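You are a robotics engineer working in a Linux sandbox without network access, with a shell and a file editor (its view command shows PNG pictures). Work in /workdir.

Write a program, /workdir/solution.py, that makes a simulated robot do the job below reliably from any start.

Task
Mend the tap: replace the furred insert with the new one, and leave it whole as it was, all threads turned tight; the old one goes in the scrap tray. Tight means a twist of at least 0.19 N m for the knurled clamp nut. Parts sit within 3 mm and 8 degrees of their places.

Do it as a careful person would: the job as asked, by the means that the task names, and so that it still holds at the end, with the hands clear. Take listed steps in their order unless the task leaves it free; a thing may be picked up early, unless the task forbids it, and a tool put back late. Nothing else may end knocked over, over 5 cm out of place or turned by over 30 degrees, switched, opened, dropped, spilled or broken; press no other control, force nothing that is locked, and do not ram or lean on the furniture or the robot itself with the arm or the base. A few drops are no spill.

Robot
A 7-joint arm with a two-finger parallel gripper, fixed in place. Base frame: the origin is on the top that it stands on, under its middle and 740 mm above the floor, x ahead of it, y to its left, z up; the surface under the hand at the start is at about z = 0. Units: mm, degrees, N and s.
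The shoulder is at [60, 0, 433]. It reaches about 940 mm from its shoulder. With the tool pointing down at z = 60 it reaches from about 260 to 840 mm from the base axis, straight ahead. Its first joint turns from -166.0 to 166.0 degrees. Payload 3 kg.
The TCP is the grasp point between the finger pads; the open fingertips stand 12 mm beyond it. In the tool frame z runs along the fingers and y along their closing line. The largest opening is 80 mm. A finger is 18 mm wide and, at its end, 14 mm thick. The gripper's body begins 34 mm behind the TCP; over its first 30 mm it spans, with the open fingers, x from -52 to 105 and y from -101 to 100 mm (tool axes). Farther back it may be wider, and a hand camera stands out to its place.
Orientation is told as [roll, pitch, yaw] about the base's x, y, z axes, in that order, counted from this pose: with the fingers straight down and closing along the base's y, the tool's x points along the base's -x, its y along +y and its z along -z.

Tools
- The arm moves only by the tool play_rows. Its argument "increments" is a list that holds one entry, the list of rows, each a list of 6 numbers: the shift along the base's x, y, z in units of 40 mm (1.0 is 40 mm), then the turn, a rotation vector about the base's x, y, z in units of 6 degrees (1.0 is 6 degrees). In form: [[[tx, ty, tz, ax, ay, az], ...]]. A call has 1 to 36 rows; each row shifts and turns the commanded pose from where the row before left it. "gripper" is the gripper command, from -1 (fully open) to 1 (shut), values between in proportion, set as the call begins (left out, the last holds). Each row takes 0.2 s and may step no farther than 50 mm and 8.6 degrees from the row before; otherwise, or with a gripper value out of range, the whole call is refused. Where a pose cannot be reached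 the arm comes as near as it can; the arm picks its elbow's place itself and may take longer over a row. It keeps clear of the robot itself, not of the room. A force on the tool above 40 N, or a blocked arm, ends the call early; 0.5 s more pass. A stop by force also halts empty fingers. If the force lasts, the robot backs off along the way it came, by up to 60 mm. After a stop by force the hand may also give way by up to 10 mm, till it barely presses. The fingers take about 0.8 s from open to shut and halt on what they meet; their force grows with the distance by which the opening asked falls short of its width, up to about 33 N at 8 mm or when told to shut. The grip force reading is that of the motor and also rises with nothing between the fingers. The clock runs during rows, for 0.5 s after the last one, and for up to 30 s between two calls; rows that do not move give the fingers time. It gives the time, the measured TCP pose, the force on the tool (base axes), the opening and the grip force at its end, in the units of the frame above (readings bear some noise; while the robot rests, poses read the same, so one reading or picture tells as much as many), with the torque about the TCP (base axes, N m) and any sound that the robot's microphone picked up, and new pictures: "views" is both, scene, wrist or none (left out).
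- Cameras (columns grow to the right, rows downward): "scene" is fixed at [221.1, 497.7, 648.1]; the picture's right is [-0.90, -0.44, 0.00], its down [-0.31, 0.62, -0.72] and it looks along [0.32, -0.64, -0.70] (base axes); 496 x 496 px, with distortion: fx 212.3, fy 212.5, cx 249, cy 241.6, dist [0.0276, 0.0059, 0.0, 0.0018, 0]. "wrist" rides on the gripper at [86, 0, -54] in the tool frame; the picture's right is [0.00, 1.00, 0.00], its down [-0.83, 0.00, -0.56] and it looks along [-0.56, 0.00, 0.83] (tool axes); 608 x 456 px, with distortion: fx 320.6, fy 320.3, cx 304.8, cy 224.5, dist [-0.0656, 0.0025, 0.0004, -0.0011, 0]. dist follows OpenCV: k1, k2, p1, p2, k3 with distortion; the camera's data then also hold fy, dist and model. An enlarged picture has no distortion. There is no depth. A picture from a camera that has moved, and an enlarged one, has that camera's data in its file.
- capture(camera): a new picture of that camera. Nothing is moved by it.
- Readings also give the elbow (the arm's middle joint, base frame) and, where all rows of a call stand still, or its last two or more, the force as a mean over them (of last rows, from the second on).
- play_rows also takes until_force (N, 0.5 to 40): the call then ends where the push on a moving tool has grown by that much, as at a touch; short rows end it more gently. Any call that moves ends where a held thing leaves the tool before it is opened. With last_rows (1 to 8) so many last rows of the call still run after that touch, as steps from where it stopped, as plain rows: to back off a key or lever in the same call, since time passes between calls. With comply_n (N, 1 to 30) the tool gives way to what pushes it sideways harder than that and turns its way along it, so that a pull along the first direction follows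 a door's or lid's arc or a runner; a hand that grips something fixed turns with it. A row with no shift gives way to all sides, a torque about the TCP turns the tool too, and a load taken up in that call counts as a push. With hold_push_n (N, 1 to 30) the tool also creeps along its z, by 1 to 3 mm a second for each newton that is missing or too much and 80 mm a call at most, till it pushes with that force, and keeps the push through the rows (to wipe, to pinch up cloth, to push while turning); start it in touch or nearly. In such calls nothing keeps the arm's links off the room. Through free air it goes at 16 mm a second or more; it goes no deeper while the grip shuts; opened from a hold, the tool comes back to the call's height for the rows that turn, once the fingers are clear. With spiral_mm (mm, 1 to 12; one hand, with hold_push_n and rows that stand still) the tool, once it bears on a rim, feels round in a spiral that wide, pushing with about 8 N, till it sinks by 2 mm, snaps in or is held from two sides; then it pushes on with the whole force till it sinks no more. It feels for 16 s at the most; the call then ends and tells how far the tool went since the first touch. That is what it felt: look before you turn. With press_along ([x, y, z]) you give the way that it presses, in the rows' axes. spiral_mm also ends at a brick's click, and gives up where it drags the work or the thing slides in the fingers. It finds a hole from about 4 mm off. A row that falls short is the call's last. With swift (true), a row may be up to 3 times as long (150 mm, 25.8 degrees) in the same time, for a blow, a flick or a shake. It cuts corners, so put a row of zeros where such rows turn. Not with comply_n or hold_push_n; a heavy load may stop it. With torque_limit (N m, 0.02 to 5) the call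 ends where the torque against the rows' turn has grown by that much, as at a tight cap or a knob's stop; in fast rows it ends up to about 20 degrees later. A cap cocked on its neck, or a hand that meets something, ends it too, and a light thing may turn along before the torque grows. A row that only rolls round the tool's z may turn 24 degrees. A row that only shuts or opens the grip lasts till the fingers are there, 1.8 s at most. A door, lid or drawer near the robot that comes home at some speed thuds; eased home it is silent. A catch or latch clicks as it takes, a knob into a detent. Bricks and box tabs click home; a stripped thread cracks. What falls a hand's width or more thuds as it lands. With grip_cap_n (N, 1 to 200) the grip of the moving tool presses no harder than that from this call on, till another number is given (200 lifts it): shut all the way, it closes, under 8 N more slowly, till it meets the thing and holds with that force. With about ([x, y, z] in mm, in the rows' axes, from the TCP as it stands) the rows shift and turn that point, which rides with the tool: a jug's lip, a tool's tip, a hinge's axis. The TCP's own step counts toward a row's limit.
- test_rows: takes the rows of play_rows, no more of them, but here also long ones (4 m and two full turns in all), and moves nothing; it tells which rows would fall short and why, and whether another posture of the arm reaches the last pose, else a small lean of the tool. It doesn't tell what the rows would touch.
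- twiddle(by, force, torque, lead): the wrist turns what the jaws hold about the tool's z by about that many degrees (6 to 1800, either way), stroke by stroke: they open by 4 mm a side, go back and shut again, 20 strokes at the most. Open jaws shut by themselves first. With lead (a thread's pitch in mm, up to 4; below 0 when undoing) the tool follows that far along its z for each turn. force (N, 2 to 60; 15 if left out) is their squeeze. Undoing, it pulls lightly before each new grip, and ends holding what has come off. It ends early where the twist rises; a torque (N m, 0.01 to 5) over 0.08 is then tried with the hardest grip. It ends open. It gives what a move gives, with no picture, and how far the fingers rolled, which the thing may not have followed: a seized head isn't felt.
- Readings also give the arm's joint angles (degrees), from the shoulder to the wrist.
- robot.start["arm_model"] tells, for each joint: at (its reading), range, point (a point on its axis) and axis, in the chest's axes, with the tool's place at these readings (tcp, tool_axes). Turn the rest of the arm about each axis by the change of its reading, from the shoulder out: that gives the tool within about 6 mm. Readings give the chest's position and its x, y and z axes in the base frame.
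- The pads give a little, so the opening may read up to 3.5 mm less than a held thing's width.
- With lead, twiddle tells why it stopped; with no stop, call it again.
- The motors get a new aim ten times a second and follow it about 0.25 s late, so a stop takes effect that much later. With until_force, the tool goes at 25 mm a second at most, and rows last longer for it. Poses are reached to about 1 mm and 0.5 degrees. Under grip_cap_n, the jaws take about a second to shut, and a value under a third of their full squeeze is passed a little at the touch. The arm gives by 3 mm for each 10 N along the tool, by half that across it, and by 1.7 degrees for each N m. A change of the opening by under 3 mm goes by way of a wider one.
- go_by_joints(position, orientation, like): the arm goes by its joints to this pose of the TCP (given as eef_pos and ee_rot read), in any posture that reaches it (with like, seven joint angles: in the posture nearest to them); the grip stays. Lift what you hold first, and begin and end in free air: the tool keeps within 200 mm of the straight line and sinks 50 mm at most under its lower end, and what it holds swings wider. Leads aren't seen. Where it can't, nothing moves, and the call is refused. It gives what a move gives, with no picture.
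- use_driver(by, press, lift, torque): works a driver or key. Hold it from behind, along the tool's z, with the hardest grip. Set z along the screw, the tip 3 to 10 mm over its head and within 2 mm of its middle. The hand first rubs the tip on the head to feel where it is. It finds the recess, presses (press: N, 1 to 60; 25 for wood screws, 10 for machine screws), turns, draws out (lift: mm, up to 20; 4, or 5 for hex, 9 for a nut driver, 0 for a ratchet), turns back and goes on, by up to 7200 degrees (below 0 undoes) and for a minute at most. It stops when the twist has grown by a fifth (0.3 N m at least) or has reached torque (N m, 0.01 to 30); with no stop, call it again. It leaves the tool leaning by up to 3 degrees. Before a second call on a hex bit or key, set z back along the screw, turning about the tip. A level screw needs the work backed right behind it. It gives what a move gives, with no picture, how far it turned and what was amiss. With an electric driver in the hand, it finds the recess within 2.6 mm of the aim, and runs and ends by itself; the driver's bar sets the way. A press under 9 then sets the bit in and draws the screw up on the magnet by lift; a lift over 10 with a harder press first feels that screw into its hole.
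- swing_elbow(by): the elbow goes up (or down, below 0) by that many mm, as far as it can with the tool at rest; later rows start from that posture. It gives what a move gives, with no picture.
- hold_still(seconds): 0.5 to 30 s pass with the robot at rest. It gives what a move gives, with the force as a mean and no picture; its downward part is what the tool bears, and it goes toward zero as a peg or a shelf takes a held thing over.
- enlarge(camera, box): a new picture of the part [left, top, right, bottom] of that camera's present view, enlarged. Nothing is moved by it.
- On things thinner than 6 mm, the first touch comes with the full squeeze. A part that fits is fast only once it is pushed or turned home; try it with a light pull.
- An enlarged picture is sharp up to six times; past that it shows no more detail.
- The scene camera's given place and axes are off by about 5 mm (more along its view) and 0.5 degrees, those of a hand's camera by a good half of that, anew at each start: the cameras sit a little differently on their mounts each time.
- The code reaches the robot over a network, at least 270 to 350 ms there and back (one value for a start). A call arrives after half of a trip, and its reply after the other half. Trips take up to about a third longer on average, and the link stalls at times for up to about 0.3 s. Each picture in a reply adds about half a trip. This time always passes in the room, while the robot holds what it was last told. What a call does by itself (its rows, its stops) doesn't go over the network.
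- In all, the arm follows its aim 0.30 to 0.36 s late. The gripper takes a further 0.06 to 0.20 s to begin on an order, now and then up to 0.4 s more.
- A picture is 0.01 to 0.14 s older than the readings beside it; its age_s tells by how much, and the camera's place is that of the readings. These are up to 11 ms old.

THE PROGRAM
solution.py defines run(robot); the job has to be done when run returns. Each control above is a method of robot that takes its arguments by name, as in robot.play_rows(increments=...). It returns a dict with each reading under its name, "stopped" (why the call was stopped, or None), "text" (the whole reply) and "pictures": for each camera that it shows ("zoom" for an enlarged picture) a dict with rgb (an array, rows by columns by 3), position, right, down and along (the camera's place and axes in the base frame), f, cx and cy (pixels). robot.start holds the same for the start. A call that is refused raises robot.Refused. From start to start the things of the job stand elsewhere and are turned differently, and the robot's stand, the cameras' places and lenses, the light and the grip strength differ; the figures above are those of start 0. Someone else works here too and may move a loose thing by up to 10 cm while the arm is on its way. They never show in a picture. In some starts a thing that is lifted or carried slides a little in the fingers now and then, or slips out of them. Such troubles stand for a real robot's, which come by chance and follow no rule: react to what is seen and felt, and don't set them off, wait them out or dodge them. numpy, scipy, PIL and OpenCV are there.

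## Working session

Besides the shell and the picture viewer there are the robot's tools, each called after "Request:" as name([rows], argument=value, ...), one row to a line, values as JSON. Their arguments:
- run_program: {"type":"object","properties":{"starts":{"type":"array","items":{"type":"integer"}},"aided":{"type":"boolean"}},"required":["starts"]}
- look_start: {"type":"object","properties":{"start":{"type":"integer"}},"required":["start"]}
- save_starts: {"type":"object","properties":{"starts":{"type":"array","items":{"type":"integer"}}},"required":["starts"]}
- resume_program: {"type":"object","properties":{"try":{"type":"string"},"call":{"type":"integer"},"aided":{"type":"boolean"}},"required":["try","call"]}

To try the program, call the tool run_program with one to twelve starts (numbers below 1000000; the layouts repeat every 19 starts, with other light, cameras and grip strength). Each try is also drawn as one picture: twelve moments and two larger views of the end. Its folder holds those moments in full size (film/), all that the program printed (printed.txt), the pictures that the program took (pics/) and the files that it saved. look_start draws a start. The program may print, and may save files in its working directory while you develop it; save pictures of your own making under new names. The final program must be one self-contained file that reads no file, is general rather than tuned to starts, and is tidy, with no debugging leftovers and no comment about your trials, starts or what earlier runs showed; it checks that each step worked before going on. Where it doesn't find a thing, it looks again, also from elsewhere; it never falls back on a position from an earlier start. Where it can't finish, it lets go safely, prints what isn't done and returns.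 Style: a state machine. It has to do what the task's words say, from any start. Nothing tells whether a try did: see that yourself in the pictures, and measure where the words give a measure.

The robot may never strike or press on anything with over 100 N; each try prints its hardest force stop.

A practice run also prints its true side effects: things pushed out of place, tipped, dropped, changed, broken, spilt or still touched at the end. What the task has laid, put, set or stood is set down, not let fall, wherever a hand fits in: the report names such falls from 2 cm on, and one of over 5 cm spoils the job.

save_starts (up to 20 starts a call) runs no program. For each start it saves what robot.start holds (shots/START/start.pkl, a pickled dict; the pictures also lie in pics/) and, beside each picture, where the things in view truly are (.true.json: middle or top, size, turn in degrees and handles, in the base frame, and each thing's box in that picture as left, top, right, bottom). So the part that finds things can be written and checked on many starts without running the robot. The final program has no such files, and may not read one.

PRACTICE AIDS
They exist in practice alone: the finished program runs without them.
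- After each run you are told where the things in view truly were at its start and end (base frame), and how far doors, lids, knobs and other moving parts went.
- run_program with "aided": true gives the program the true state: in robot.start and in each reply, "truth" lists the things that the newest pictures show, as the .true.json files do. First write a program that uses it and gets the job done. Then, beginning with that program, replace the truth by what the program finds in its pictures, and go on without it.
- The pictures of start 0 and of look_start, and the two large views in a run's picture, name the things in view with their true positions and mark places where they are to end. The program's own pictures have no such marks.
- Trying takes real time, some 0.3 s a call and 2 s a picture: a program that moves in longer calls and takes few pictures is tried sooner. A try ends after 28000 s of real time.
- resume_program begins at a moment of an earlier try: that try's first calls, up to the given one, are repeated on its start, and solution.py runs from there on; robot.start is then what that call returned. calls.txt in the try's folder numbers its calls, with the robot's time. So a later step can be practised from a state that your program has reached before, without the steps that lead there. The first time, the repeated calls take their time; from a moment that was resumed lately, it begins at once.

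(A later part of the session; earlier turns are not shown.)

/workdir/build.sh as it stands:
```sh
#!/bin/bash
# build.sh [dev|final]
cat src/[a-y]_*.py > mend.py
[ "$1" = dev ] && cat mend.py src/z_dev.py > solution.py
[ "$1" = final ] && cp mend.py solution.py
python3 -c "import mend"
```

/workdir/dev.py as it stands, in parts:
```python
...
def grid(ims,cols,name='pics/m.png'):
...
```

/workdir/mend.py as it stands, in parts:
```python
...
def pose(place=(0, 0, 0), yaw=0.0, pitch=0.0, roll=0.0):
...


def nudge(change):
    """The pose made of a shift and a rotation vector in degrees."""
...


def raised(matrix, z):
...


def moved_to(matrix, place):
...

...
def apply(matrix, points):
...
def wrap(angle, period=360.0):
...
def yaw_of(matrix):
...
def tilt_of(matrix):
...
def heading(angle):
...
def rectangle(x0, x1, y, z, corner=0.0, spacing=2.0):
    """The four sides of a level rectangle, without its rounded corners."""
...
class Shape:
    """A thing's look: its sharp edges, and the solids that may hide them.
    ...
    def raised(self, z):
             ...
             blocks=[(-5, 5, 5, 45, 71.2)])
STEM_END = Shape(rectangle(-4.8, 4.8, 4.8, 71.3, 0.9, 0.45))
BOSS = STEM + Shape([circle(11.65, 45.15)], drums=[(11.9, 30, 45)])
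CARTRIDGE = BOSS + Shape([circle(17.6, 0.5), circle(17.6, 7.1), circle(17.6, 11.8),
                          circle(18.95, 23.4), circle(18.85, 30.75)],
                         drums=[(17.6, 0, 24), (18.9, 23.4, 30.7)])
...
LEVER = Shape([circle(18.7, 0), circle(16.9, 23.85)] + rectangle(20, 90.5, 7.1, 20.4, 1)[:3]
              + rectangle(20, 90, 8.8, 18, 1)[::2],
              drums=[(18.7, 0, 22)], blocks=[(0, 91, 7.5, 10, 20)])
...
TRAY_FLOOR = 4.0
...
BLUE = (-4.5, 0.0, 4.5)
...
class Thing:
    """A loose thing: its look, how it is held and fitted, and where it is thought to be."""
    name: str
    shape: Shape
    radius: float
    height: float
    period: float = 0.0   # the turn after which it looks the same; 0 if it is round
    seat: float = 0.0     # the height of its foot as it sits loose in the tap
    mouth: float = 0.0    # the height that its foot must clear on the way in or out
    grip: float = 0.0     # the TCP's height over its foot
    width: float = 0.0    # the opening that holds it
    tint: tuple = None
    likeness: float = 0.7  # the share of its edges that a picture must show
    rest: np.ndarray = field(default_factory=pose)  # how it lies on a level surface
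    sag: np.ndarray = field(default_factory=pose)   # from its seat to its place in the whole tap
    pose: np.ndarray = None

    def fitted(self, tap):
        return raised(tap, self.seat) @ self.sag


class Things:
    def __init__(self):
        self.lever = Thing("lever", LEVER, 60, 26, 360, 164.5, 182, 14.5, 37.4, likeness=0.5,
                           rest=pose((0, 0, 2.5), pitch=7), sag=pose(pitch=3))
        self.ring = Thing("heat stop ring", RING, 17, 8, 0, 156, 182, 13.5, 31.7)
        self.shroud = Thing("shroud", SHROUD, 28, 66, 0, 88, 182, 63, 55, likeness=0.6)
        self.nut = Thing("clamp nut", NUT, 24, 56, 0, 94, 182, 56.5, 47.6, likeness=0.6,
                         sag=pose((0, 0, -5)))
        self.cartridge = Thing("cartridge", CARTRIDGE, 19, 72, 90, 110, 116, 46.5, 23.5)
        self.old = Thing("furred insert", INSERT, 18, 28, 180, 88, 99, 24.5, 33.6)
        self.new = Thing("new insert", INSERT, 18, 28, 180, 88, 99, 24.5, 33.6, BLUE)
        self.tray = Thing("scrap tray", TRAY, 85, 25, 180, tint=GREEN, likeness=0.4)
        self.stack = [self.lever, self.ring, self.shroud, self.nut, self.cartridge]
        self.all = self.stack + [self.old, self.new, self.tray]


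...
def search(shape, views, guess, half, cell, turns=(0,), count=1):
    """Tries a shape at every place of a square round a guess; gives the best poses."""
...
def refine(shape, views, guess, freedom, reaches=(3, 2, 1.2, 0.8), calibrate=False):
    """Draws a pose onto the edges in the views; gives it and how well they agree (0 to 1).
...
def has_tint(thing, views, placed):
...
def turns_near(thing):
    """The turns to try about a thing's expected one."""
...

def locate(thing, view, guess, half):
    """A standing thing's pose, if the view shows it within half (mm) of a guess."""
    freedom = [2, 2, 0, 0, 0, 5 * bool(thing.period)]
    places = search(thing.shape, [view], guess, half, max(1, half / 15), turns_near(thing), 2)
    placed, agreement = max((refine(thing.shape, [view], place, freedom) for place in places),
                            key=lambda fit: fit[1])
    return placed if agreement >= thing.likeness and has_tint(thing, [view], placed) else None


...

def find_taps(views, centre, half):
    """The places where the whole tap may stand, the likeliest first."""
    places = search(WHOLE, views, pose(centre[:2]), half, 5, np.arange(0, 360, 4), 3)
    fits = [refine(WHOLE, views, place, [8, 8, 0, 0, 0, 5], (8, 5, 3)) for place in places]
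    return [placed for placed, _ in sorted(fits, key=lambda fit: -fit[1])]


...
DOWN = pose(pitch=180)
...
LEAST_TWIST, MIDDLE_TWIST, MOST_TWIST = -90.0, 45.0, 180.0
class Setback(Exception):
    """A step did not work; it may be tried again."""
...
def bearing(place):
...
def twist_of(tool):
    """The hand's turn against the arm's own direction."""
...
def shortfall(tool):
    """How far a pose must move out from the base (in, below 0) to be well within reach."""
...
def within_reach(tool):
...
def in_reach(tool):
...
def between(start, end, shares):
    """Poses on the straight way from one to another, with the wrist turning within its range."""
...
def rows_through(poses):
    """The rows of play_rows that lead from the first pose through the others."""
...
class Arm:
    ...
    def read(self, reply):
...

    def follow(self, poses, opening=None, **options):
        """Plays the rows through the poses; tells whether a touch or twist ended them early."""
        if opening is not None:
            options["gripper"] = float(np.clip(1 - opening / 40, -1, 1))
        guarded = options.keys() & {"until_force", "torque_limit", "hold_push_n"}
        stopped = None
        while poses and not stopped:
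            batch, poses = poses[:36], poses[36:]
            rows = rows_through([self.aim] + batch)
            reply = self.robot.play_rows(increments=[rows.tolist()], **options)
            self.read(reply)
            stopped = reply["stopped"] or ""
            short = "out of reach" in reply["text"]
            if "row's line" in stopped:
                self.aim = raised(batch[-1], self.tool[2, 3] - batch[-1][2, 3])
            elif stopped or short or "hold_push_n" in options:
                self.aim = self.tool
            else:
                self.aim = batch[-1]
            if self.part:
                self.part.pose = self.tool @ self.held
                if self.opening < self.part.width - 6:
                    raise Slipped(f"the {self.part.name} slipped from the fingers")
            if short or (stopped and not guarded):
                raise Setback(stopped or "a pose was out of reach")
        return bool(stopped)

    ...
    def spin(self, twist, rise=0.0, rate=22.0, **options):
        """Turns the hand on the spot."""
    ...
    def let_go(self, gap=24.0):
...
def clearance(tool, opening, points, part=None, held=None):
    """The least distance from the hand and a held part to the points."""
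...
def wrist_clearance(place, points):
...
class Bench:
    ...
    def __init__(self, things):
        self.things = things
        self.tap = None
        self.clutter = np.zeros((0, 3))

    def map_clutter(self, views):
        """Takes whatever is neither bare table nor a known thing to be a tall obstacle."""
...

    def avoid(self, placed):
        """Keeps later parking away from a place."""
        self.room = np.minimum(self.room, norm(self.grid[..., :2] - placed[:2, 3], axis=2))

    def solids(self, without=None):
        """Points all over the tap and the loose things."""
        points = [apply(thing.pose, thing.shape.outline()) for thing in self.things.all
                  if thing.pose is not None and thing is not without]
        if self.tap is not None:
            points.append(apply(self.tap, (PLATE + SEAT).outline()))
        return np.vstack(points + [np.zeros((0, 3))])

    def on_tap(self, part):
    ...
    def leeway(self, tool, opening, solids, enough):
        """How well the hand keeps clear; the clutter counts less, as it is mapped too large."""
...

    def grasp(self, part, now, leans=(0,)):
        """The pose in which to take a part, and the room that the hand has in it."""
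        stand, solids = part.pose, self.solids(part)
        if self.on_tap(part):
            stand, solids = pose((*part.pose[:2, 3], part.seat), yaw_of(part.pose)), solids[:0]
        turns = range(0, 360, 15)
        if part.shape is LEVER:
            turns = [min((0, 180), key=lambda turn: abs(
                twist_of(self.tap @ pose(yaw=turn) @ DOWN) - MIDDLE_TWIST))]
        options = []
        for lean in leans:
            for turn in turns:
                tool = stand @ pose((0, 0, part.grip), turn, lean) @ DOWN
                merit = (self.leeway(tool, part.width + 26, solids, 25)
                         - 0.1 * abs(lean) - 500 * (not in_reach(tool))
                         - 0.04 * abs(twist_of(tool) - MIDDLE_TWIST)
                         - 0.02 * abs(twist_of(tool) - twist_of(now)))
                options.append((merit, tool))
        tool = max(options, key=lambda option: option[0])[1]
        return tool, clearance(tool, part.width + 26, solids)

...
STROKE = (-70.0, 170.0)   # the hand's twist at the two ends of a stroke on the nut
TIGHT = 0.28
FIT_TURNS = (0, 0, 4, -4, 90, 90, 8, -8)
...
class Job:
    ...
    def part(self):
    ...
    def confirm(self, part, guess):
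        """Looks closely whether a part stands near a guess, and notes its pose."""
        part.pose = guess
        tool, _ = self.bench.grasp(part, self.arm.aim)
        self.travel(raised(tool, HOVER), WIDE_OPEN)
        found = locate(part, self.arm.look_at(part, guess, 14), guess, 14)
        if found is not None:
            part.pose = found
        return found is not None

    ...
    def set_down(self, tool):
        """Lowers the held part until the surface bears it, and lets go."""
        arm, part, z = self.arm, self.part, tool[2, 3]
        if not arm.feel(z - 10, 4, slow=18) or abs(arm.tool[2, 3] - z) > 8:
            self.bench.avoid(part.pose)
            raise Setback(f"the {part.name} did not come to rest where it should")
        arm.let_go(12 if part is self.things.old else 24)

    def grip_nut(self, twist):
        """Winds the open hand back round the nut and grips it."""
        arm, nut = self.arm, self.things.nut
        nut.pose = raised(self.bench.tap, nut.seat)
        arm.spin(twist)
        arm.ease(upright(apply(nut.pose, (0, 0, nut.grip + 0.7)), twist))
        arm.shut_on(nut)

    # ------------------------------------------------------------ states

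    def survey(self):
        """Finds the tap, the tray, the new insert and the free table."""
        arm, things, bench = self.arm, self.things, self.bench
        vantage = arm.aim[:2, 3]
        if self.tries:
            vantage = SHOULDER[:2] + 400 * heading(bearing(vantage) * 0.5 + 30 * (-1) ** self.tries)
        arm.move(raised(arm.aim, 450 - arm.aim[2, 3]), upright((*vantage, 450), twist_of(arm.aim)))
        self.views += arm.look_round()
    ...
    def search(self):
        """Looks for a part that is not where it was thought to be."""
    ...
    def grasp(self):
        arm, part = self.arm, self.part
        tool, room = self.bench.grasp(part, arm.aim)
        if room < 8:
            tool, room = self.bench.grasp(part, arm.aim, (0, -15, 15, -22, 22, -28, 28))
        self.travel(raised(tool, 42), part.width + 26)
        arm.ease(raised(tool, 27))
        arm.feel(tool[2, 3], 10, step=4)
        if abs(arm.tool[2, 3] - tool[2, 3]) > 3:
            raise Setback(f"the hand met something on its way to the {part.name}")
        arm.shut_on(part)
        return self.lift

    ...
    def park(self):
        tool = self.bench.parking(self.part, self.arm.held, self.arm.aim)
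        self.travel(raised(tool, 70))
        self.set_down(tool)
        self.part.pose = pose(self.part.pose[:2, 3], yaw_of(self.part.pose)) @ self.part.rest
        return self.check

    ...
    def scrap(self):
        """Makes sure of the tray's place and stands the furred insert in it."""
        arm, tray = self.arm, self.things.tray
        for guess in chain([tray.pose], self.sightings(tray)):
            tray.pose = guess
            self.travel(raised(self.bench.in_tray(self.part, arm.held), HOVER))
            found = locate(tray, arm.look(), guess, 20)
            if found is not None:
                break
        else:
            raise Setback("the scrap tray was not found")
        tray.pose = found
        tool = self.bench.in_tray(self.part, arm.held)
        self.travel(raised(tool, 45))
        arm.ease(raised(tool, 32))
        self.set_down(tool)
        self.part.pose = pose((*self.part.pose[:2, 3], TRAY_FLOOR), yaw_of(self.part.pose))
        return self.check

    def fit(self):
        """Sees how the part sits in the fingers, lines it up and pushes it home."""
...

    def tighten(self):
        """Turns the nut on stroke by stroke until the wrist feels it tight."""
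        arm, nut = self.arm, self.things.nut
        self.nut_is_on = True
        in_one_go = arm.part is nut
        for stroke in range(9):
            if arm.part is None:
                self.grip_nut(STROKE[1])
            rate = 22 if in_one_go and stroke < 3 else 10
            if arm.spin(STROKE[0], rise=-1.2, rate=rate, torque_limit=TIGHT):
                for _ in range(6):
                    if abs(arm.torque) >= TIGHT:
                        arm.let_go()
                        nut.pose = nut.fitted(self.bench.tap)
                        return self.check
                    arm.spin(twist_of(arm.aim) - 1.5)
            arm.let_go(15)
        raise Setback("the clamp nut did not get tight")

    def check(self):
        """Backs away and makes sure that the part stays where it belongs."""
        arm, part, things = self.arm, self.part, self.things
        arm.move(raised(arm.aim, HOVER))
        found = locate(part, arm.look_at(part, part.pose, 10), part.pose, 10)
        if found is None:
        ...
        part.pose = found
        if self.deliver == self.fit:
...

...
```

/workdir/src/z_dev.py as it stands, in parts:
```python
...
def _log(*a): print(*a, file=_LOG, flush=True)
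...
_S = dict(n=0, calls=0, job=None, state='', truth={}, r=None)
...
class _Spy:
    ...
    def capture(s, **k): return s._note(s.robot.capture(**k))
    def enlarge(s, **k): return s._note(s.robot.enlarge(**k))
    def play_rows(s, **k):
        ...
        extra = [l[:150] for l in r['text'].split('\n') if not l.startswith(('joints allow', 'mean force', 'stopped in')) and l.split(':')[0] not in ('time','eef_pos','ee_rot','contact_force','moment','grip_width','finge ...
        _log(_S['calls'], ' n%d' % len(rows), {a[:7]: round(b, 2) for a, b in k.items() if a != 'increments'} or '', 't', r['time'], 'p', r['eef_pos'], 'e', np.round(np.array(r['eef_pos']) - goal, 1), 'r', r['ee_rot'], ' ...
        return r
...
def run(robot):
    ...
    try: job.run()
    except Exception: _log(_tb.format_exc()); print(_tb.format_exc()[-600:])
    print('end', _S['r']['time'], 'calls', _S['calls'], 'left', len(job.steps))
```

```bash
cd /workdir && python3 - <<'E'
def sub(f,a,b):
    s=open(f).read(); assert s.count(a)==1,(f,a,s.count(a)); open(f,'w').write(s.replace(a,b))
def cut(f,a,b,new):
    s=open(f).read(); i=s.index(a); j=s.index(b,i) if b else len(s); open(f,'w').write(s[:i]+new+s[j:])
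f='src/b_things.py'
sub(f,'''STEM_END = Shape(rectangle(-4.8, 4.8, 4.8, 71.3, 0.9, 0.45))
''','')
f='src/c_vision.py'
cut(f,'def locate(thing','def find_taps','''def steadied(thing, placed, guess):
    """The cartridge's thin stem tells its turn only roughly, so a small change is not believed."""
    change = wrap(yaw_of(placed) - yaw_of(guess))
    return placed @ pose(yaw=-change) if thing.shape is CARTRIDGE and abs(change) < 6 else placed


def locate(thing, view, guess, half):
    """A standing thing's pose, if the view shows it within half (mm) of a guess."""
    freedom = [2, 2, 0, 0, 0, 5 * bool(thing.period)]
    places = search(thing.shape, [view], guess, half, max(1, half / 15), turns_near(thing), 2)
    placed, agreement = max((refine(thing.shape, [view], place, freedom) for place in places),
                            key=lambda fit: fit[1])
    if agreement < thing.likeness or not has_tint(thing, [view], placed):
        return None
    return steadied(thing, placed, guess)


def locate_held(part, view, guess):
    """A part's pose between the fingers, where it may have turned, sunk or tipped."""
    freedom = np.array([2, 2, 1.5, 0, 0, 5.0 * bool(part.period)])
    place = search(part.shape, [view], guess, 4, 0.5, turns_near(part))[0]
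    placed, agreement = refine(part.shape, [view], place, freedom)
    tipped, better = refine(part.shape, [view], placed, freedom + [1, 0, 0, 4, 4, 0])
    if part.shape is LEVER or (tilt_of(inv(placed) @ tipped) > 3 and better > agreement + 0.05):
        placed, agreement = tipped, better
    return steadied(part, placed, guess) if agreement >= part.likeness - 0.15 else None


''')
f='src/d_arm.py'
sub(f,'''    def follow(self, poses''','''    def reaches(self, tool):
        """Asks the arm whether it can come down to a pose from where it is."""
        ends = [raised(end, max(0, 220 - end[2, 3])) for end in (self.aim, tool)]
        way = [within_reach(step) for step in between(*ends, np.linspace(0, 1, 5))]
        rows = rows_through([self.aim] + way + [raised(tool, -5)])
        return "every row is in reach" in self.robot.test_rows(increments=[rows.tolist()])["text"]

    def first_in_reach(self, options):
        """Of (merit, pose) pairs, the best pose that the arm reaches."""
        tools = [tool for _, tool in sorted(options, key=lambda option: -option[0])]
        for tool in tools[:8] + tools[8:80:4]:
            if self.reaches(tool):
                return tool
        raise Setback("no pose for the hand is within reach")

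    def follow(self, poses''')
f='src/e_bench.py'
cut(f,'    def avoid(self','    def solids','')
sub(f,'''        self.clutter = np.zeros((0, 3))
''','''        self.clutter = np.zeros((0, 3))
        self.tried = []   # places that were chosen for parking
''')
cut(f,'    def grasp(self',None,'''    def grasp(self, part, arm, leans=(0,)):
        """The pose in which to take a part, and the room that the hand has in it."""
        stand, solids = part.pose, self.solids(part)
        if self.on_tap(part):
            stand, solids = pose((*part.pose[:2, 3], part.seat), yaw_of(part.pose)), solids[:0]
        turns = range(0, 360, 15)
        if part.shape is LEVER:
            turns = [min((0, 180), key=lambda turn: abs(
                twist_of(self.tap @ pose(yaw=turn) @ DOWN) - MIDDLE_TWIST))]
        options = []
        for lean in leans:
            for turn in turns:
                grip = pose((0, 0, part.grip), turn, lean) @ DOWN
                tool = stand @ grip
                merit = (self.leeway(tool, part.width + 26, solids, 25)
                         - 0.1 * abs(lean) - 500 * (not in_reach(tool))
                         - 8 * (part.keeps_turn and not in_reach(part.fitted(self.tap) @ grip))
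                         - 0.04 * abs(twist_of(tool) - MIDDLE_TWIST)
                         - 0.02 * abs(twist_of(tool) - twist_of(arm.aim)))
                options.append((merit, tool))
        tool = arm.first_in_reach(options)
        return tool, clearance(tool, part.width + 26, solids)

    @staticmethod
    def fitting(part, held, target, twist):
        """The tool's pose that puts a held part at a pose in the tap, nearest to a twist."""
        options = []
        for turn in range(0, 360, max(part.period, 180) if part.period else 5):
            tool = target @ pose(yaw=turn) @ inv(held)
            cost = abs(wrap(turn)) if part.keeps_turn else abs(twist_of(tool) - twist)
            options.append((cost + 500 * (not in_reach(tool)), tool))
        return min(options, key=lambda option: option[0])[1]

    def parking(self, part, arm):
        """The tool's pose that stands the held part on free table, out of later steps' way."""
        while True:
            tool = self.free_stand(part, arm.held, twist_of(arm.aim))
            self.tried.append(tool[:2, 3])
            if arm.reaches(tool):
                return tool

    def free_stand(self, part, held, twist):
        obstacles = np.vstack([self.solids(part), self.clutter])
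        places = self.grid[::3, ::3][self.room[::3, ::3] > 60]
        spread = norm(places[:, :2], axis=1)
        places = places[(370 < spread) & (spread < 740)]
        way = norm(places - self.tap[:3, 3], axis=1)
        places, way = places[way.argsort()], np.sort(way)
        for farthest, margin in ((260, 26), (300, 18), (340, 12)):
            free = (125 < way) & (way < farthest)
            for spot in self.tried:
                free &= norm(places[:, :2] - spot, axis=1) > 35
            for other in self.things.all:
                if other is not part and not self.on_tap(other):
                    least = other.radius + part.radius + 2 * margin
                    if other in (self.things.new, self.things.tray) and part.height > 40:
                        least = max(least, 120 + part.radius + margin)
                    free &= norm(places[:, :2] - other.pose[:2, 3], axis=1) > least
            for place in places[free]:
                if wrist_clearance(place, self.clutter) < margin:
                    continue
                tools = [pose(place, turn) @ part.rest @ inv(held) for turn in range(0, 360, 30)]
                tools = [tool for tool in tools if abs(twist_of(tool) - MIDDLE_TWIST) < 85]
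                for tool in sorted(tools, key=lambda x: abs(twist_of(x) - twist)):
                    if clearance(tool, part.width + 26, obstacles, part, held) > margin:
                        return tool
        raise Setback(f"there is no free place for the {part.name}")

    def in_tray(self, part, arm):
        """The tool's pose that stands the held part in the tray, as near its middle as it can."""
        solids, tray = self.solids(part), self.things.tray.pose
        lean_axis = np.r_[heading(bearing(tray[:, 3]) - 90), 0]
        stands = []
        for lean in (0, 8, 16, 24):
            lift = TRAY_FLOOR + part.radius * math.sin(math.radians(lean))
            for x, y in np.mgrid[-32:33:8, -24:25:8].reshape(2, -1).T:
                stand = moved_to(nudge(np.r_[0, 0, 0, lean * lean_axis]), apply(tray, (x, y, lift)))
                if shortfall(stand @ inv(arm.held)) == 0:
                    stands.append((0.15 * math.hypot(x, y) + 0.3 * lean, stand))
        options = []
        for cost, stand in sorted(stands, key=lambda option: option[0])[:42:2]:
            tools = [stand @ pose(yaw=turn) @ inv(arm.held) for turn in range(0, 360, 15)]
            options += [(self.leeway(tool, part.width + 12, solids, 15) - cost
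                         - 0.02 * abs(twist_of(tool) - MIDDLE_TWIST), tool)
                        for tool in tools if in_reach(tool)]
        return arm.first_in_reach(options)
''')
f='src/b_things.py'
sub(f,'''    period: float = 0.0   #''','''    period: int = 0       #''')
sub(f,'''    likeness: float = 0.7  # the share of its edges that a picture must show
''','''    likeness: float = 0.7  # the share of its edges that a picture must show
    keeps_turn: bool = True  # whether it goes back turned just as it came out
''')
sub(f,'''                         sag=pose((0, 0, -5)))''','''                         keeps_turn=False, sag=pose((0, 0, -5)))''')
sub(f,'''24.5, 33.6, BLUE)''','''24.5, 33.6, BLUE,
                         keeps_turn=False)''')
f='src/f_job.py'
s=open(f).read()
s=s.replace('self.bench.grasp(part, self.arm.aim)','self.bench.grasp(part, self.arm)').replace('self.bench.grasp(part, arm.aim','self.bench.grasp(part, arm')
s=s.replace('self.bench.parking(self.part, self.arm.held, self.arm.aim)','self.bench.parking(self.part, self.arm)').replace('in_tray(self.part, arm.held)','in_tray(self.part, arm)')
s=s.replace('''            self.bench.avoid(part.pose)
''','').replace('TIGHT = 0.28','TIGHT, FIRM = 0.21, 0.29   # N m: enough for the nut, and the most that is asked of it')
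open(f,'w').write(s)
cut(f,'    def tighten(self)','    def check(self)','''    def tighten(self):
        """Turns the nut on stroke by stroke until the wrist feels it tight."""
        arm, nut = self.arm, self.things.nut
        self.nut_is_on = True
        fast_strokes = 3 if arm.part is nut else 0
        for stroke in range(9):
            if arm.part is None:
                self.grip_nut(STROKE[1])
            rate = 22 if stroke < fast_strokes else 10
            stopped = arm.spin(STROKE[0], rise=-1.2, rate=rate, torque_limit=0.17)
            if (stopped or arm.torque > 0.15) and self.nip_up() >= TIGHT:
                arm.let_go()
                nut.pose = nut.fitted(self.bench.tap)
                return self.check
            arm.let_go(15)
        raise Setback("the clamp nut did not get tight")
    
''')
sub(f,'''    # ------------------------------------------------------------ states
''','''    def nip_up(self):
        """Turns the nut on by small steps; gives the twist that it bears in the last of them."""
        torques = []
        while len(torques) < 3 or (len(torques) < 8 and np.mean(torques[-3:]) < FIRM):
            self.arm.spin(twist_of(self.arm.aim) - 2.5)
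            torques.append(self.arm.torque)
        return np.mean(torques[-3:])

    # ------------------------------------------------------------ states
''')
s=open(f).read().replace('\n    \n','\n\n'); open(f,'w').write(s)
f='src/z_dev.py'
sub(f,'''    def enlarge(s''','''    def test_rows(s, **k):
        r = s.robot.test_rows(**k); _S['calls'] += 1
        if 'every row' not in r['text']: _log(_S['calls'], '   test', r['text'][:170])
        return r
    def enlarge(s''')
sub(f,"    except Exception: _log(_tb","    except Exception: _log(_tb") 
sub(f,"'Mz', r['moment'][2], 'w', r['grip_width'],","'Mz', r['moment'][2], 'w', r['grip_width'], 'f', r['finger_force'],")
E
./build.sh dev; sed -n '/def spin/,/def shut_on/p' mend.py
```

```text
    def spin(self, twist, rise=0.0, rate=22.0, **options):
        """Turns the hand on the spot."""
        start = upright(self.aim[:3, 3], twist_of(self.aim))
        end = upright(self.aim[:3, 3] + [0, 0, rise], twist)
        return self.follow([start] + leg(start, end, 5, rate), **options)

    def shut_on(self, part):
```

Request:
run_program(starts=[39,42,43,44,45,46,47,48,49,53,54,55], aided=true)

```text
start 39: the program ran to its end; ended at 492 s after 386 calls; force stops 0; side effects: none; picture: runs/024_start39/film.png
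truly, at the start (base frame, mm): new insert middle [435.0, -280.0, 14.0], turned 18.0 degrees; tap shroud middle [383.0, -493.0, 121.0], turned 135.0 degrees; heat stop ring middle [384.0, -494.0, 160.0], turned 135.0 degrees; tap lever middle [357.0, -467.0, 176.0], turned 135.0 degrees; scrap tray top [309.0, -179.0, 4.0], turned -122.0 degrees; scrap tray middle [309.0, -179.0, 13.0], turned -122.0 degrees
truly, at the end (base frame, mm): new insert middle [435.0, -280.0, 14.0], turned 18.0 degrees; tap cartridge middle [524.0, -519.0, 36.0], turned 92.0 degrees; pressure ring middle [524.0, -519.0, 28.0], turned 92.0 degrees; tap shroud middle [613.0, -324.0, 33.0], turned 150.0 degrees; heat stop ring middle [223.0, -354.0, 4.0], turned 122.0 degrees; tap lever middle [504.0, -382.0, 11.0], turned 121.0 degrees; knurled clamp nut middle [359.0, -624.0, 28.0], turned 88.0 degrees; furred insert middle [308.0, -177.0, 18.0], turned 89.0 degrees; scrap tray top [309.0, -179.0, 4.0], turned -122.0 degrees; scrap tray middle [309.0, -179.0, 13.0], turned -122.0 degrees
Setback: no pose for the hand is within reach
Setback: no pose for the hand is within reach
Setback: no pose for the hand is within reach
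Setback: no pose for the hand is within reach
Setback: no pose for the hand is within reach
Setback: no pose for the hand is within reach
Setback: no pose for the hand is within reach
Setback: no pose for the hand is within reach
Not done: scrap the furred insert; fit the new insert; fit the cartridge; fit the clamp nut; fit the shroud; fit the heat stop ring; fit the lever
Setback: a pose was out of reach
Not done: scrap the furred insert; fit the new insert; fit the cartridge; fit the clamp nut; fit the shroud; fit the heat stop ring; fit the lever
end 491.5 calls 386 left 7

start 42: the program ran to its end; ended at 620 s after 276 calls; force stops 0; side effects: none; picture: runs/024_start42/film.png
truly, at the start (base frame, mm): new insert middle [332.0, -108.0, 14.0], turned -124.0 degrees; tap shroud middle [419.0, -458.0, 121.0], turned 135.0 degrees; tap lever middle [393.0, -432.0, 176.0], turned 135.0 degrees; scrap tray top [419.0, -254.0, 4.0], turned 82.0 degrees; scrap tray middle [419.0, -254.0, 13.0], turned 82.0 degrees
truly, at the end (base frame, mm): tap shroud middle [419.0, -458.0, 121.0], turned 136.0 degrees; heat stop ring middle [419.0, -458.0, 161.0], turned 137.0 degrees; tap lever middle [393.0, -432.0, 175.0], turned 135.0 degrees; furred insert middle [418.0, -254.0, 18.0], turned 105.0 degrees; scrap tray top [419.0, -254.0, 4.0], turned 82.0 degrees; scrap tray middle [419.0, -254.0, 13.0], turned 82.0 degrees
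end 620.2 calls 276 left 0

start 43: the program ran to its end; ended at 611 s after 291 calls; force stops 0; side effects: none; picture: runs/024_start43/film.png
truly, at the start (base frame, mm): new insert middle [71.0, 600.0, 14.0], turned 70.0 degrees; tap shroud middle [143.0, 536.0, 121.0], turned 45.0 degrees; heat stop ring middle [143.0, 536.0, 160.0], turned 45.0 degrees; tap lever middle [169.0, 562.0, 176.0], turned 45.0 degrees; scrap tray top [341.0, 776.0, 4.0], turned 45.0 degrees
truly, at the end (base frame, mm): tap shroud middle [143.0, 536.0, 121.0], turned 46.0 degrees; heat stop ring middle [143.0, 537.0, 161.0], turned 45.0 degrees; tap lever middle [169.0, 563.0, 175.0], turned 46.0 degrees; furred insert middle [329.0, 775.0, 18.0], turned 0.0 degrees; scrap tray top [341.0, 777.0, 4.0], turned 45.0 degrees; leaflet middle [180.0, 902.0, 133.0], turned 51.0 degrees
end 610.6 calls 291 left 0

start 44: the program ran to its end; ended at 529 s after 237 calls; force stops 0; side effects: none; picture: runs/024_start44/film.png
truly, at the start (base frame, mm): new insert middle [431.0, -175.0, 14.0], turned 51.0 degrees; tap shroud middle [454.0, -423.0, 121.0], turned 135.0 degrees; heat stop ring middle [454.0, -423.0, 160.0], turned 135.0 degrees; tap lever middle [428.0, -397.0, 176.0], turned 135.0 degrees; scrap tray top [214.0, -225.0, 4.0], turned 135.0 degrees; leaflet middle [85.0, -428.0, 133.0], turned 154.0 degrees
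truly, at the end (base frame, mm): tap cartridge middle [454.0, -422.0, 146.0], turned 135.0 degrees; pressure ring middle [454.0, -421.0, 138.0], turned 135.0 degrees; tap shroud middle [668.0, -254.0, 33.0], turned 150.0 degrees; heat stop ring middle [593.0, -404.0, 4.0], turned -121.0 degrees; tap lever middle [517.0, -279.0, 11.0], turned 150.0 degrees; knurled clamp nut middle [454.0, -423.0, 122.0], turned -27.0 degrees; furred insert middle [213.0, -225.0, 18.0], turned 135.0 degrees; scrap tray top [214.0, -225.0, 4.0], turned 135.0 degrees; leaflet middle [85.0, -428.0, 133.0], turned 154.0 degrees
Setback: a pose was out of reach
Setback: stopped in row 33: the force on the tool changed by as much as was asked; the commanded pose now lies on the row's line, as far along as the tool got
Setback: a pose was out of reach
Setback: a pose was out of reach
Setback: a pose was out of reach
Setback: a pose was out of reach
Setback: a pose was out of reach
Setback: a pose was out of reach
Not done: fit the clamp nut; fit the shroud; fit the heat stop ring; fit the lever
end 528.7 calls 237 left 4

start 45: the program did not end by itself; ended at 32255 s after 25908 calls; force stops 0; side effects: none; picture: runs/024_start45/film.png
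truly, at the start (base frame, mm): new insert middle [343.0, 496.0, 14.0], turned -122.0 degrees; tap shroud middle [423.0, 383.0, 121.0], turned -135.0 degrees; heat stop ring middle [423.0, 383.0, 160.0], turned -135.0 degrees; tap lever middle [397.0, 357.0, 176.0], turned -135.0 degrees; scrap tray top [225.0, 143.0, 4.0], turned -135.0 degrees
truly, at the end (base frame, mm): new insert middle [343.0, 496.0, 14.0], turned -122.0 degrees; tap cartridge middle [638.0, 373.0, 36.0], turned -150.0 degrees; pressure ring middle [638.0, 373.0, 28.0], turned -150.0 degrees; tap shroud middle [518.0, 523.0, 33.0], turned -120.0 degrees; heat stop ring middle [563.0, 433.0, 4.0], turned -60.0 degrees; tap lever middle [550.0, 279.0, 11.0], turned -30.0 degrees; knurled clamp nut middle [233.0, 313.0, 28.0], turned 150.0 degrees; furred insert middle [239.0, 143.0, 18.0], turned -45.0 degrees; scrap tray top [225.0, 143.0, 4.0], turned -135.0 degrees; scrap tray middle [225.0, 143.0, 13.0], turned -135.0 degrees; leaflet middle [454.0, -43.0, 133.0], turned -140.0 degrees
ring; fit the lever
Setback: a pose was out of reach
Not done: fit the new insert; fit the cartridge; fit the clamp nut; fit the shroud; fit the heat stop ring; fit the lever
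Setback: a pose was out of reach
Not done: fit the new insert; fit the cartridge; fit the clamp nut; fit the shroud; fit the heat stop ring; fit the lever
Setback: a pose was out of reach
Not done: fit the new insert; fit the cartridge; fit the clamp nut; fit the shroud; fit the heat stop ring; fit the lever
Setback: a pose was out of reach
Not done: fit the new insert; fit the cartridge; fit the clamp nut; fit the shroud; fit the heat stop ring; fit the lever
Setback: a pose was out of reach
Not done: fit the new insert; fit the cartridge; fit the clamp nut; fit the shroud; fit the heat stop ring; fit the lever
Setback: a pose was out of reach
Not done: fit the new insert; fit the cartridge; fit the clamp nut; fit the shroud; fit the heat stop ring; fit the lever
Setback: a pose was out of reach
Not done: fit the new insert; fit the cartridge; fit the clamp nut; fit the shroud; fit the heat stop ring; fit the lever
Setback: a pose was out of reach
Not done: fit the new insert; fit the cartridge; fit the clamp nut; fit the shroud; fit the heat stop ring; fit the lever
Setback: a pose was out of reach
Not done: fit the new insert; fit the cartridge; fit the clamp nut; fit the shroud; fit the heat stop ring; fit the lever
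Setback: a pose was out of reach
Not done: fit the new insert; fit the cartridge; fit the clamp nut; fit the shroud; fit the heat stop ring; fit the lever
Setback: a pose was out of reach
Not done: fit the new insert; fit the cartridge; fit the clamp nut; fit the shroud; fit the heat stop ring; fit the lever
Setback: a pose was out of reach
Not done: fit the new insert; fit the cartridge; fit the clamp nut; fit the shroud; fit the heat stop ring; fit the lever
Setback: a pose was out of reach
Not done: fit the new insert; fit the cartridge; fit the clamp nut; fit the shroud; fit the heat stop ring; fit the lever
Setback: a pose was out of reach
Not done: fit the new insert; fit the cartridge; fit the clamp nut; fit the shroud; fit the heat stop ring; fit the lever
Setback: a pose was out of reach
Not done: fit the new insert; fit the cartridge; fit the clamp nut; fit the shroud; fit the heat stop ring; fit the lever
Setback: a pose was out of reach
Not done: fit the new insert; fit the cartridge; fit the clamp nut; fit the shroud; fit the heat stop ring; fit the lever

start 46: the program ran to its end; ended at 732 s after 336 calls; force stops 0; side effects: none; picture: runs/024_start46/film.png
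truly, at the start (base frame, mm): new insert middle [244.0, 434.0, 14.0], turned 134.0 degrees; tap shroud middle [278.0, 620.0, 121.0], turned -90.0 degrees; heat stop ring middle [278.0, 620.0, 160.0], turned -90.0 degrees; tap lever middle [278.0, 583.0, 176.0], turned -90.0 degrees; scrap tray top [308.0, 310.0, 4.0], turned -90.0 degrees; scrap tray middle [308.0, 310.0, 13.0], turned -90.0 degrees; leaflet middle [546.0, 257.0, 133.0], turned -110.0 degrees
truly, at the end (base frame, mm): tap shroud middle [278.0, 620.0, 121.0], turned -89.0 degrees; heat stop ring middle [279.0, 620.0, 161.0], turned -89.0 degrees; tap lever middle [279.0, 584.0, 175.0], turned -90.0 degrees; furred insert middle [307.0, 309.0, 18.0], turned -60.0 degrees; scrap tray top [308.0, 310.0, 4.0], turned -90.0 degrees
Setback: the clamp nut slipped from the fingers
Setback: the clamp nut is caught
Setback: the clamp nut is caught
Setback: the clamp nut is caught
Setback: the clamp nut is caught
Setback: the clamp nut is caught
Setback: the clamp nut did not go home
end 731.8 calls 336 left 0

start 47: the program ran to its end; ended at 624 s after 302 calls; force stops 0; side effects: none; picture: runs/024_start47/film.png
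truly, at the start (base frame, mm): new insert middle [581.0, 458.0, 14.0], turned 153.0 degrees; tap shroud middle [284.0, 395.0, 121.0], turned 45.0 degrees; tap lever middle [310.0, 421.0, 176.0], turned 45.0 degrees; scrap tray top [482.0, 635.0, 4.0], turned 45.0 degrees
truly, at the end (base frame, mm): tap shroud middle [284.0, 396.0, 121.0], turned 45.0 degrees; heat stop ring middle [284.0, 396.0, 161.0], turned 47.0 degrees; tap lever middle [310.0, 422.0, 175.0], turned 45.0 degrees; furred insert middle [483.0, 634.0, 18.0], turned 45.0 degrees; scrap tray top [482.0, 635.0, 4.0], turned 45.0 degrees; leaflet middle [194.0, 684.0, 133.0], turned 59.0 degrees
end 623.8 calls 302 left 0

start 48: the program ran to its end; ended at 572 s after 280 calls; force stops 0; side effects: none; picture: runs/024_start48/film.png
truly, at the start (base frame, mm): new insert middle [512.0, 261.0, 14.0], turned -48.0 degrees; tap shroud middle [635.0, 171.0, 121.0], turned -135.0 degrees; heat stop ring middle [635.0, 171.0, 160.0], turned -135.0 degrees; tap lever middle [609.0, 145.0, 176.0], turned -135.0 degrees; scrap tray top [437.0, -69.0, 4.0], turned -135.0 degrees; leaflet middle [662.0, -193.0, 133.0], turned -121.0 degrees; scrap tray middle [437.0, -69.0, 13.0], turned -135.0 degrees
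truly, at the end (base frame, mm): tap shroud middle [635.0, 171.0, 121.0], turned -134.0 degrees; heat stop ring middle [634.0, 171.0, 161.0], turned -134.0 degrees; tap lever middle [609.0, 145.0, 175.0], turned -134.0 degrees; furred insert middle [436.0, -69.0, 18.0], turned 151.0 degrees; scrap tray top [437.0, -69.0, 4.0], turned -135.0 degrees; leaflet middle [662.0, -193.0, 133.0], turned -121.0 degrees
end 571.6 calls 280 left 0

start 49: the program ran to its end; ended at 580 s after 340 calls; force stops 0; side effects: none; picture: runs/024_start49/film.png
truly, at the start (base frame, mm): new insert middle [312.0, 557.0, 14.0], turned 147.0 degrees; tap shroud middle [143.0, 465.0, 121.0], turned 45.0 degrees; tap lever middle [169.0, 491.0, 176.0], turned 45.0 degrees; scrap tray top [341.0, 706.0, 4.0], turned 45.0 degrees
truly, at the end (base frame, mm): new insert middle [143.0, 465.0, 102.0], turned 45.0 degrees; tap cartridge middle [124.0, 265.0, 18.0], turned -40.0 degrees; pressure ring middle [95.0, 246.0, 4.0], turned -90.0 degrees; tap shroud middle [-77.0, 411.0, 33.0], turned 30.0 degrees; heat stop ring middle [28.0, 380.0, 4.0], turned 0.0 degrees; tap lever middle [317.0, 415.0, 11.0], turned 29.0 degrees; knurled clamp nut middle [267.0, 260.0, 28.0], turned 91.0 degrees; furred insert middle [340.0, 706.0, 18.0], turned 60.0 degrees; scrap tray top [341.0, 706.0, 4.0], turned 45.0 degrees; leaflet middle [105.0, 719.0, 133.0], turned 45.0 degrees
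Setback: the cartridge slipped from the fingers
Setback: no pose for the hand is within reach
Setback: no pose for the hand is within reach
Setback: no pose for the hand is within reach
Setback: no pose for the hand is within reach
Setback: no pose for the hand is within reach
Setback: no pose for the hand is within reach
Setback: no pose for the hand is within reach
Not done: fit the cartridge; fit the clamp nut; fit the shroud; fit the heat stop ring; fit the lever
end 580.2 calls 340 left 5

start 53: the program ran to its end; ended at 634 s after 304 calls; force stops 0; side effects: none; picture: runs/024_start53/film.png
truly, at the start (base frame, mm): new insert middle [404.0, 21.0, 14.0], turned 51.0 degrees; tap shroud middle [570.0, -78.0, 121.0], turned 180.0 degrees; heat stop ring middle [570.0, -78.0, 160.0], turned -180.0 degrees; tap lever middle [533.0, -78.0, 176.0], turned 180.0 degrees; scrap tray top [260.0, -108.0, 4.0], turned 180.0 degrees
truly, at the end (base frame, mm): tap shroud middle [570.0, -78.0, 121.0], turned -180.0 degrees; heat stop ring middle [571.0, -78.0, 161.0], turned 179.0 degrees; tap lever middle [534.0, -78.0, 175.0], turned 179.0 degrees; furred insert middle [260.0, -115.0, 18.0], turned 89.0 degrees; scrap tray top [260.0, -108.0, 4.0], turned -180.0 degrees
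end 633.8 calls 304 left 0

start 54: the program ran to its end; ended at 661 s after 315 calls; force stops 0; side effects: none; picture: runs/024_start54/film.png
truly, at the start (base frame, mm): new insert middle [87.0, -455.0, 14.0], turned 22.0 degrees; tap shroud middle [72.0, -620.0, 121.0], turned 90.0 degrees; heat stop ring middle [72.0, -620.0, 160.0], turned 90.0 degrees; tap lever middle [72.0, -583.0, 176.0], turned 90.0 degrees; scrap tray top [42.0, -310.0, 4.0], turned 90.0 degrees; scrap tray middle [42.0, -310.0, 13.0], turned 90.0 degrees
truly, at the end (base frame, mm): tap shroud middle [71.0, -620.0, 121.0], turned 84.0 degrees; heat stop ring middle [71.0, -620.0, 161.0], turned 90.0 degrees; tap lever middle [71.0, -583.0, 175.0], turned 90.0 degrees; furred insert middle [40.0, -310.0, 18.0], turned 105.0 degrees; scrap tray top [42.0, -310.0, 4.0], turned 90.0 degrees; leaflet middle [-185.0, -433.0, 133.0], turned 95.0 degrees
Setback: the clamp nut was not seen on the tap
end 661.3 calls 315 left 0

start 55: the program ran to its end; ended at 690 s after 334 calls; force stops 0; side effects: none; picture: runs/024_start55/film.png
truly, at the start (base frame, mm): new insert middle [526.0, -332.0, 14.0], turned -122.0 degrees; tap shroud middle [454.0, -423.0, 121.0], turned 135.0 degrees; tap lever middle [428.0, -397.0, 176.0], turned 135.0 degrees; scrap tray top [380.0, -192.0, 4.0], turned 148.0 degrees
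truly, at the end (base frame, mm): tap shroud middle [454.0, -423.0, 121.0], turned 124.0 degrees; heat stop ring middle [454.0, -424.0, 161.0], turned 136.0 degrees; tap lever middle [428.0, -398.0, 175.0], turned 135.0 degrees; furred insert middle [378.0, -195.0, 18.0], turned 165.0 degrees; scrap tray top [381.0, -192.0, 4.0], turned 148.0 degrees; scrap tray middle [381.0, -192.0, 13.0], turned 148.0 degrees
Setback: the cartridge slipped from the fingers
Setback: the cartridge slipped from the fingers
end 689.6 calls 334 left 0
```

```bash
cd /workdir; du -sh runs/024_start45; head -c 60000 runs/024_start45/log.txt > /tmp/l45; sed -n '/== scrap/,$p' /tmp/l45 | cut -c1-330 | head -40; echo ......; sed -n '/== scrap/,$p' runs/024_start39/log.txt | cut -c1-330 | head -24
```

```text
34M	runs/024_start45
== scrap furred insert tries 0
141  n19  t 316.2 p [240.9, 155.3, 92.9] e [ 0.5  1.2 -0.5] r [-0.1, -0.5, 179.8] F [-0.3, 0.2, -0.3] Mz -0.02 w 33.8 f 32.9 j7 -50.9  
142    pic 026_scrap_furred
    locate scrap tray guess (226.3 140.6 0.0 y44.6 t0.0) -> (226.6 143.1 0.0 y44.7 t0.0) [0.68, 0.36] TRUE [225.0, 143.0, 13.0] y-135.0 t0
144  n4  t 320.1 p [238.2, 143.3, 73.8] e [0.2 0.3 0.4] r [-0.1, -0.4, 179.8] F [-0.8, 0.7, -0.9] Mz 0.01 w 33.8 f 33.0 j7 -46.4  
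145  n5  t 322.1 p [238.7, 142.6, 61.0] e [ 0.7 -0.4  0.6] r [-0.1, -0.5, 179.8] F [0.6, 0.1, -0.5] Mz 0.02 w 33.8 f 32.7 j7 -44.9  
146  n16 {'until_f': 4} t 325.6 p [238.3, 142.9, 28.4] e [ 0.1  0.  10. ] r [-0.1, -0.5, 179.8] F [-0.1, 1.2, 0.3] Mz -0.01 w 33.8 f 33.1 j7 -42.2 STOP stopped in row 13: the force on the tool changed b 
147  n1 {'gripper': -0.15} t 327.7 p [238.3, 142.9, 28.4] e [0.1 0.  0. ] r [-0.1, -0.5, 179.8] F [-0.5, 0.0, 0.2] Mz 0.02 w 45.7 f 0.0 j7 -42.2  
== check furred insert tries 0
148  n3  t 329.3 p [245.4, 148.4, 92.7] e [ 0.4  0.1 -0.7] r [-0.1, -0.4, 179.8] F [0.4, 0.0, -0.3] Mz 0.02 w 45.7 f 0.1 j7 -51.8  
149    pic 027_check_furredz
    locate furred insert guess (238.1 142.9 4.0 y-45.2 t0.0) -> (238.7 143.2 4.0 y-45.1 t0.0) [0.93, 0.2] TRUE [239.0, 143.0, 18.0] y-45.0 t0
== look new insert tries 0
150    test would fall short: row 3, 4, 5, 6 (row 3: joint 5, 6 at its end (1 is at the shoulder); short by 32.0 mm and 16.0 degrees; another posture of the arm reaches the last pose
151    test would fall short: row 3, 4, 5, 6 (row 3: joint 5, 6 at its end (1 is at the shoulder); short by 35.0 mm and 9.0 degrees; another posture of the arm reaches the last pose)
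152    test would fall short: row 3, 4, 5, 6 (row 3: joint 5, 6 at its end (1 is at the shoulder); short by 35.0 mm and 0.0 degrees; another posture of the arm reaches the last pose)
153    test would fall short: row 3, 4, 5, 6 (row 3: joint 5, 6 at its end (1 is at the shoulder); short by 35.0 mm and 3.0 degrees; another posture of the arm reaches the last pose)
154    test would fall short: row 3, 4, 5, 6 (row 3: joint 5, 6 at its end (1 is at the shoulder); short by 37.0 mm and 14.0 degrees; another posture of the arm reaches the last pose
155    test would fall short: row 3, 4, 5, 6 (row 3: joint 5, 6 at its end (1 is at the shoulder); short by 35.0 mm and 4.0 degrees; another posture of the arm reaches the last pose)
156    test would fall short: row 3, 4, 5, 6 (row 3: joint 5, 6 at its end (1 is at the shoulder); short by 31.0 mm and 11.0 degrees; another posture of the arm reaches the last pose
157    test would fall short: row 3, 4, 5, 6 (row 3: joint 5, 6 at its end (1 is at the shoulder); short by 35.0 mm and 2.0 degrees; another posture of the arm reaches the last pose)
158    test would fall short: row 3, 4, 5, 6 (row 3: joint 5, 6 at its end (1 is at the shoulder); short by 35.0 mm and 11.0 degrees; another posture of the arm reaches the last pose
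159    test would fall short: row 3, 4, 5, 6 (row 3: joint 5, 6 at its end (1 is at the shoulder); short by 35.0 mm and 4.0 degrees; another posture of the arm reaches the last pose)
160    test would fall short: row 3, 4, 5, 6 (row 3: joint 5, 6 at its end (1 is at the shoulder); short by 35.0 mm and 3.0 degrees; another posture of the arm reaches the last pose)
161    test would fall short: row 3, 4, 5, 6 (row 3: joint 5, 6, 7 at its end (1 is at the shoulder); short by 40.0 mm and 24.0 degrees; another posture of the arm reaches the last p
!! Setback no pose for the hand is within reach
== back_off new insert tries 1
162  n14 {'until_f': 15} t 338.5 p [270.5, 168.4, 144.0] e [ 0.3 -0.1  0.6] r [-0.1, -0.5, 179.8] F [-0.4, -0.1, 0.6] Mz 0.02 w 45.7 f 0.1 j7 -92.5  
== look new insert tries 1
163    test would fall short: row 1, 2, 3, 4, 5, 6 (row 1: the arm would meet the robot's body; short by 75.0 mm and 0.0 degrees; another posture of the arm reaches the last pose)
164    test would fall short: row 1, 2, 3, 4, 5 (row 1: the arm would meet the robot's body; short by 75.0 mm and 0.0 degrees; another posture of the arm reaches the last pose)
165    test would fall short: row 1, 2, 3, 4, 5 (row 1: the arm would meet the robot's body; short by 75.0 mm and 0.0 degrees; another posture of the arm reaches the last pose)
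166    test would fall short: row 1, 2, 3, 4, 5 (row 1: the arm would meet the robot's body; short by 75.0 mm and 0.0 degrees; another posture of the arm reaches the last pose)
167    test would fall short: row 1, 2, 3, 4, 5 (row 1: the arm would meet the robot's body; short by 75.0 mm and 0.0 degrees; another posture of the arm reaches the last pose)
168    test would fall short: row 1, 2, 3, 4, 5 (row 1: the arm would meet the robot's body; short by 75.0 mm and 0.0 degrees; another posture of the arm reaches the last pose)
169    test would fall short: row 1, 2, 3, 4, 5 (row 1: the arm would meet the robot's body; short by 75.0 mm and 0.0 degrees; another posture of the arm reaches the last pose)
170    test would fall short: row 1, 2, 3, 4, 5 (row 1: the arm would meet the robot's body; short by 75.0 mm and 0.0 degrees; another posture of the arm reaches the last pose)
171    test would fall short: row 1, 2, 3, 4, 5 (row 1: the arm would meet the robot's body; short by 75.0 mm and 0.0 degrees; another posture of the arm reaches the last pose)
172    test would fall short: row 1, 2, 3, 4, 5 (row 1: the arm would meet the robot's body; short by 75.0 mm and 0.0 degrees; another posture of the arm reaches the last pose)
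173    test would fall short: row 1, 2, 3, 4, 5 (row 1: the arm would meet the robot's body; short by 75.0 mm and 0.0 degrees; another posture of the arm reaches the last pose)
......
== scrap furred insert tries 0
141  n16  t 324.6 p [310.1, -178.7, 91.3] e [-0.5  0.8 -1.3] r [-0.2, 0.4, 0.3] F [-0.6, 0.1, -0.1] Mz 0.0 w 33.5 f 31.0 j7 31.4  
142    pic 026_scrap_furred
    locate scrap tray guess (311.1 -179.5 0.0 y58.5 t0.0) -> (308.1 -177.7 0.0 y57.5 t0.0) [0.63, 0.35] TRUE [309.0, -179.0, 13.0] y-122.0 t0
143    test would fall short: row 1 (row 1: the arm can't take that pose from this posture; short by 48.0 mm and 0.0 degrees; another posture of the arm reaches the last pose)
144    test would fall short: row 1 (row 1: the arm can't take that pose from this posture; short by 48.0 mm and 0.0 degrees; another posture of the arm reaches the last pose)
145    test would fall short: row 1 (row 1: the arm can't take that pose from this posture; short by 48.0 mm and 0.0 degrees; another posture of the arm reaches the last pose)
146    test would fall short: row 1 (row 1: the arm can't take that pose from this posture; short by 48.0 mm and 0.0 degrees; another posture of the arm reaches the last pose)
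147    test would fall short: row 1 (row 1: the arm can't take that pose from this posture; short by 48.0 mm and 0.0 degrees; another posture of the arm reaches the last pose)
148    test would fall short: row 1 (row 1: the arm can't take that pose from this posture; short by 48.0 mm and 0.0 degrees; another posture of the arm reaches the last pose)
149    test would fall short: row 1 (row 1: the arm can't take that pose from this posture; short by 48.0 mm and 0.0 degrees; another posture of the arm reaches the last pose)
150    test would fall short: row 1 (row 1: the arm can't take that pose from this posture; short by 48.0 mm and 0.0 degrees; another posture of the arm reaches the last pose)
151    test would fall short: row 1 (row 1: the arm can't take that pose from this posture; short by 48.0 mm and 0.0 degrees; another posture of the arm reaches the last pose)
152    test would fall short: row 1 (row 1: the arm can't take that pose from this posture; short by 48.0 mm and 0.0 degrees; another posture of the arm reaches the last pose)
153    test would fall short: row 1 (row 1: the arm can't take that pose from this posture; short by 48.0 mm and 0.0 degrees; another posture of the arm reaches the last pose)
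154    test would fall short: row 1, 6 (row 1: the arm can't take that pose from this posture; short by 48.0 mm and 0.0 degrees; another posture of the arm reaches the last pose)
155    test would fall short: row 1, 6 (row 1: the arm can't take that pose from this posture; short by 48.0 mm and 0.0 degrees; another posture of the arm reaches the last pose)
156    test would fall short: row 1, 6 (row 1: the arm can't take that pose from this posture; short by 48.0 mm and 0.0 degrees; another posture of the arm reaches the last pose)
157    test would fall short: row 1 (row 1: the arm can't take that pose from this posture; short by 48.0 mm and 0.0 degrees; another posture of the arm reaches the last pose)
158    test would fall short: row 1 (row 1: the arm can't take that pose from this posture; short by 48.0 mm and 0.0 degrees; another posture of the arm reaches the last pose)
159    test would fall short: row 1 (row 1: the arm can't take that pose from this posture; short by 48.0 mm and 0.0 degrees; another posture of the arm reaches the last pose)
160    test would fall short: row 1 (row 1: the arm can't take that pose from this posture; short by 48.0 mm and 0.0 degrees; another posture of the arm reaches the last pose)
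161    test would fall short: row 1 (row 1: the arm can't take that pose from this posture; short by 48.0 mm and 0.0 degrees; another posture of the arm reaches the last pose)
162    test would fall short: row 1 (row 1: the arm can't take that pose from this posture; short by 48.0 mm and 0.0 degrees; another posture of the arm reaches the last pose)
```

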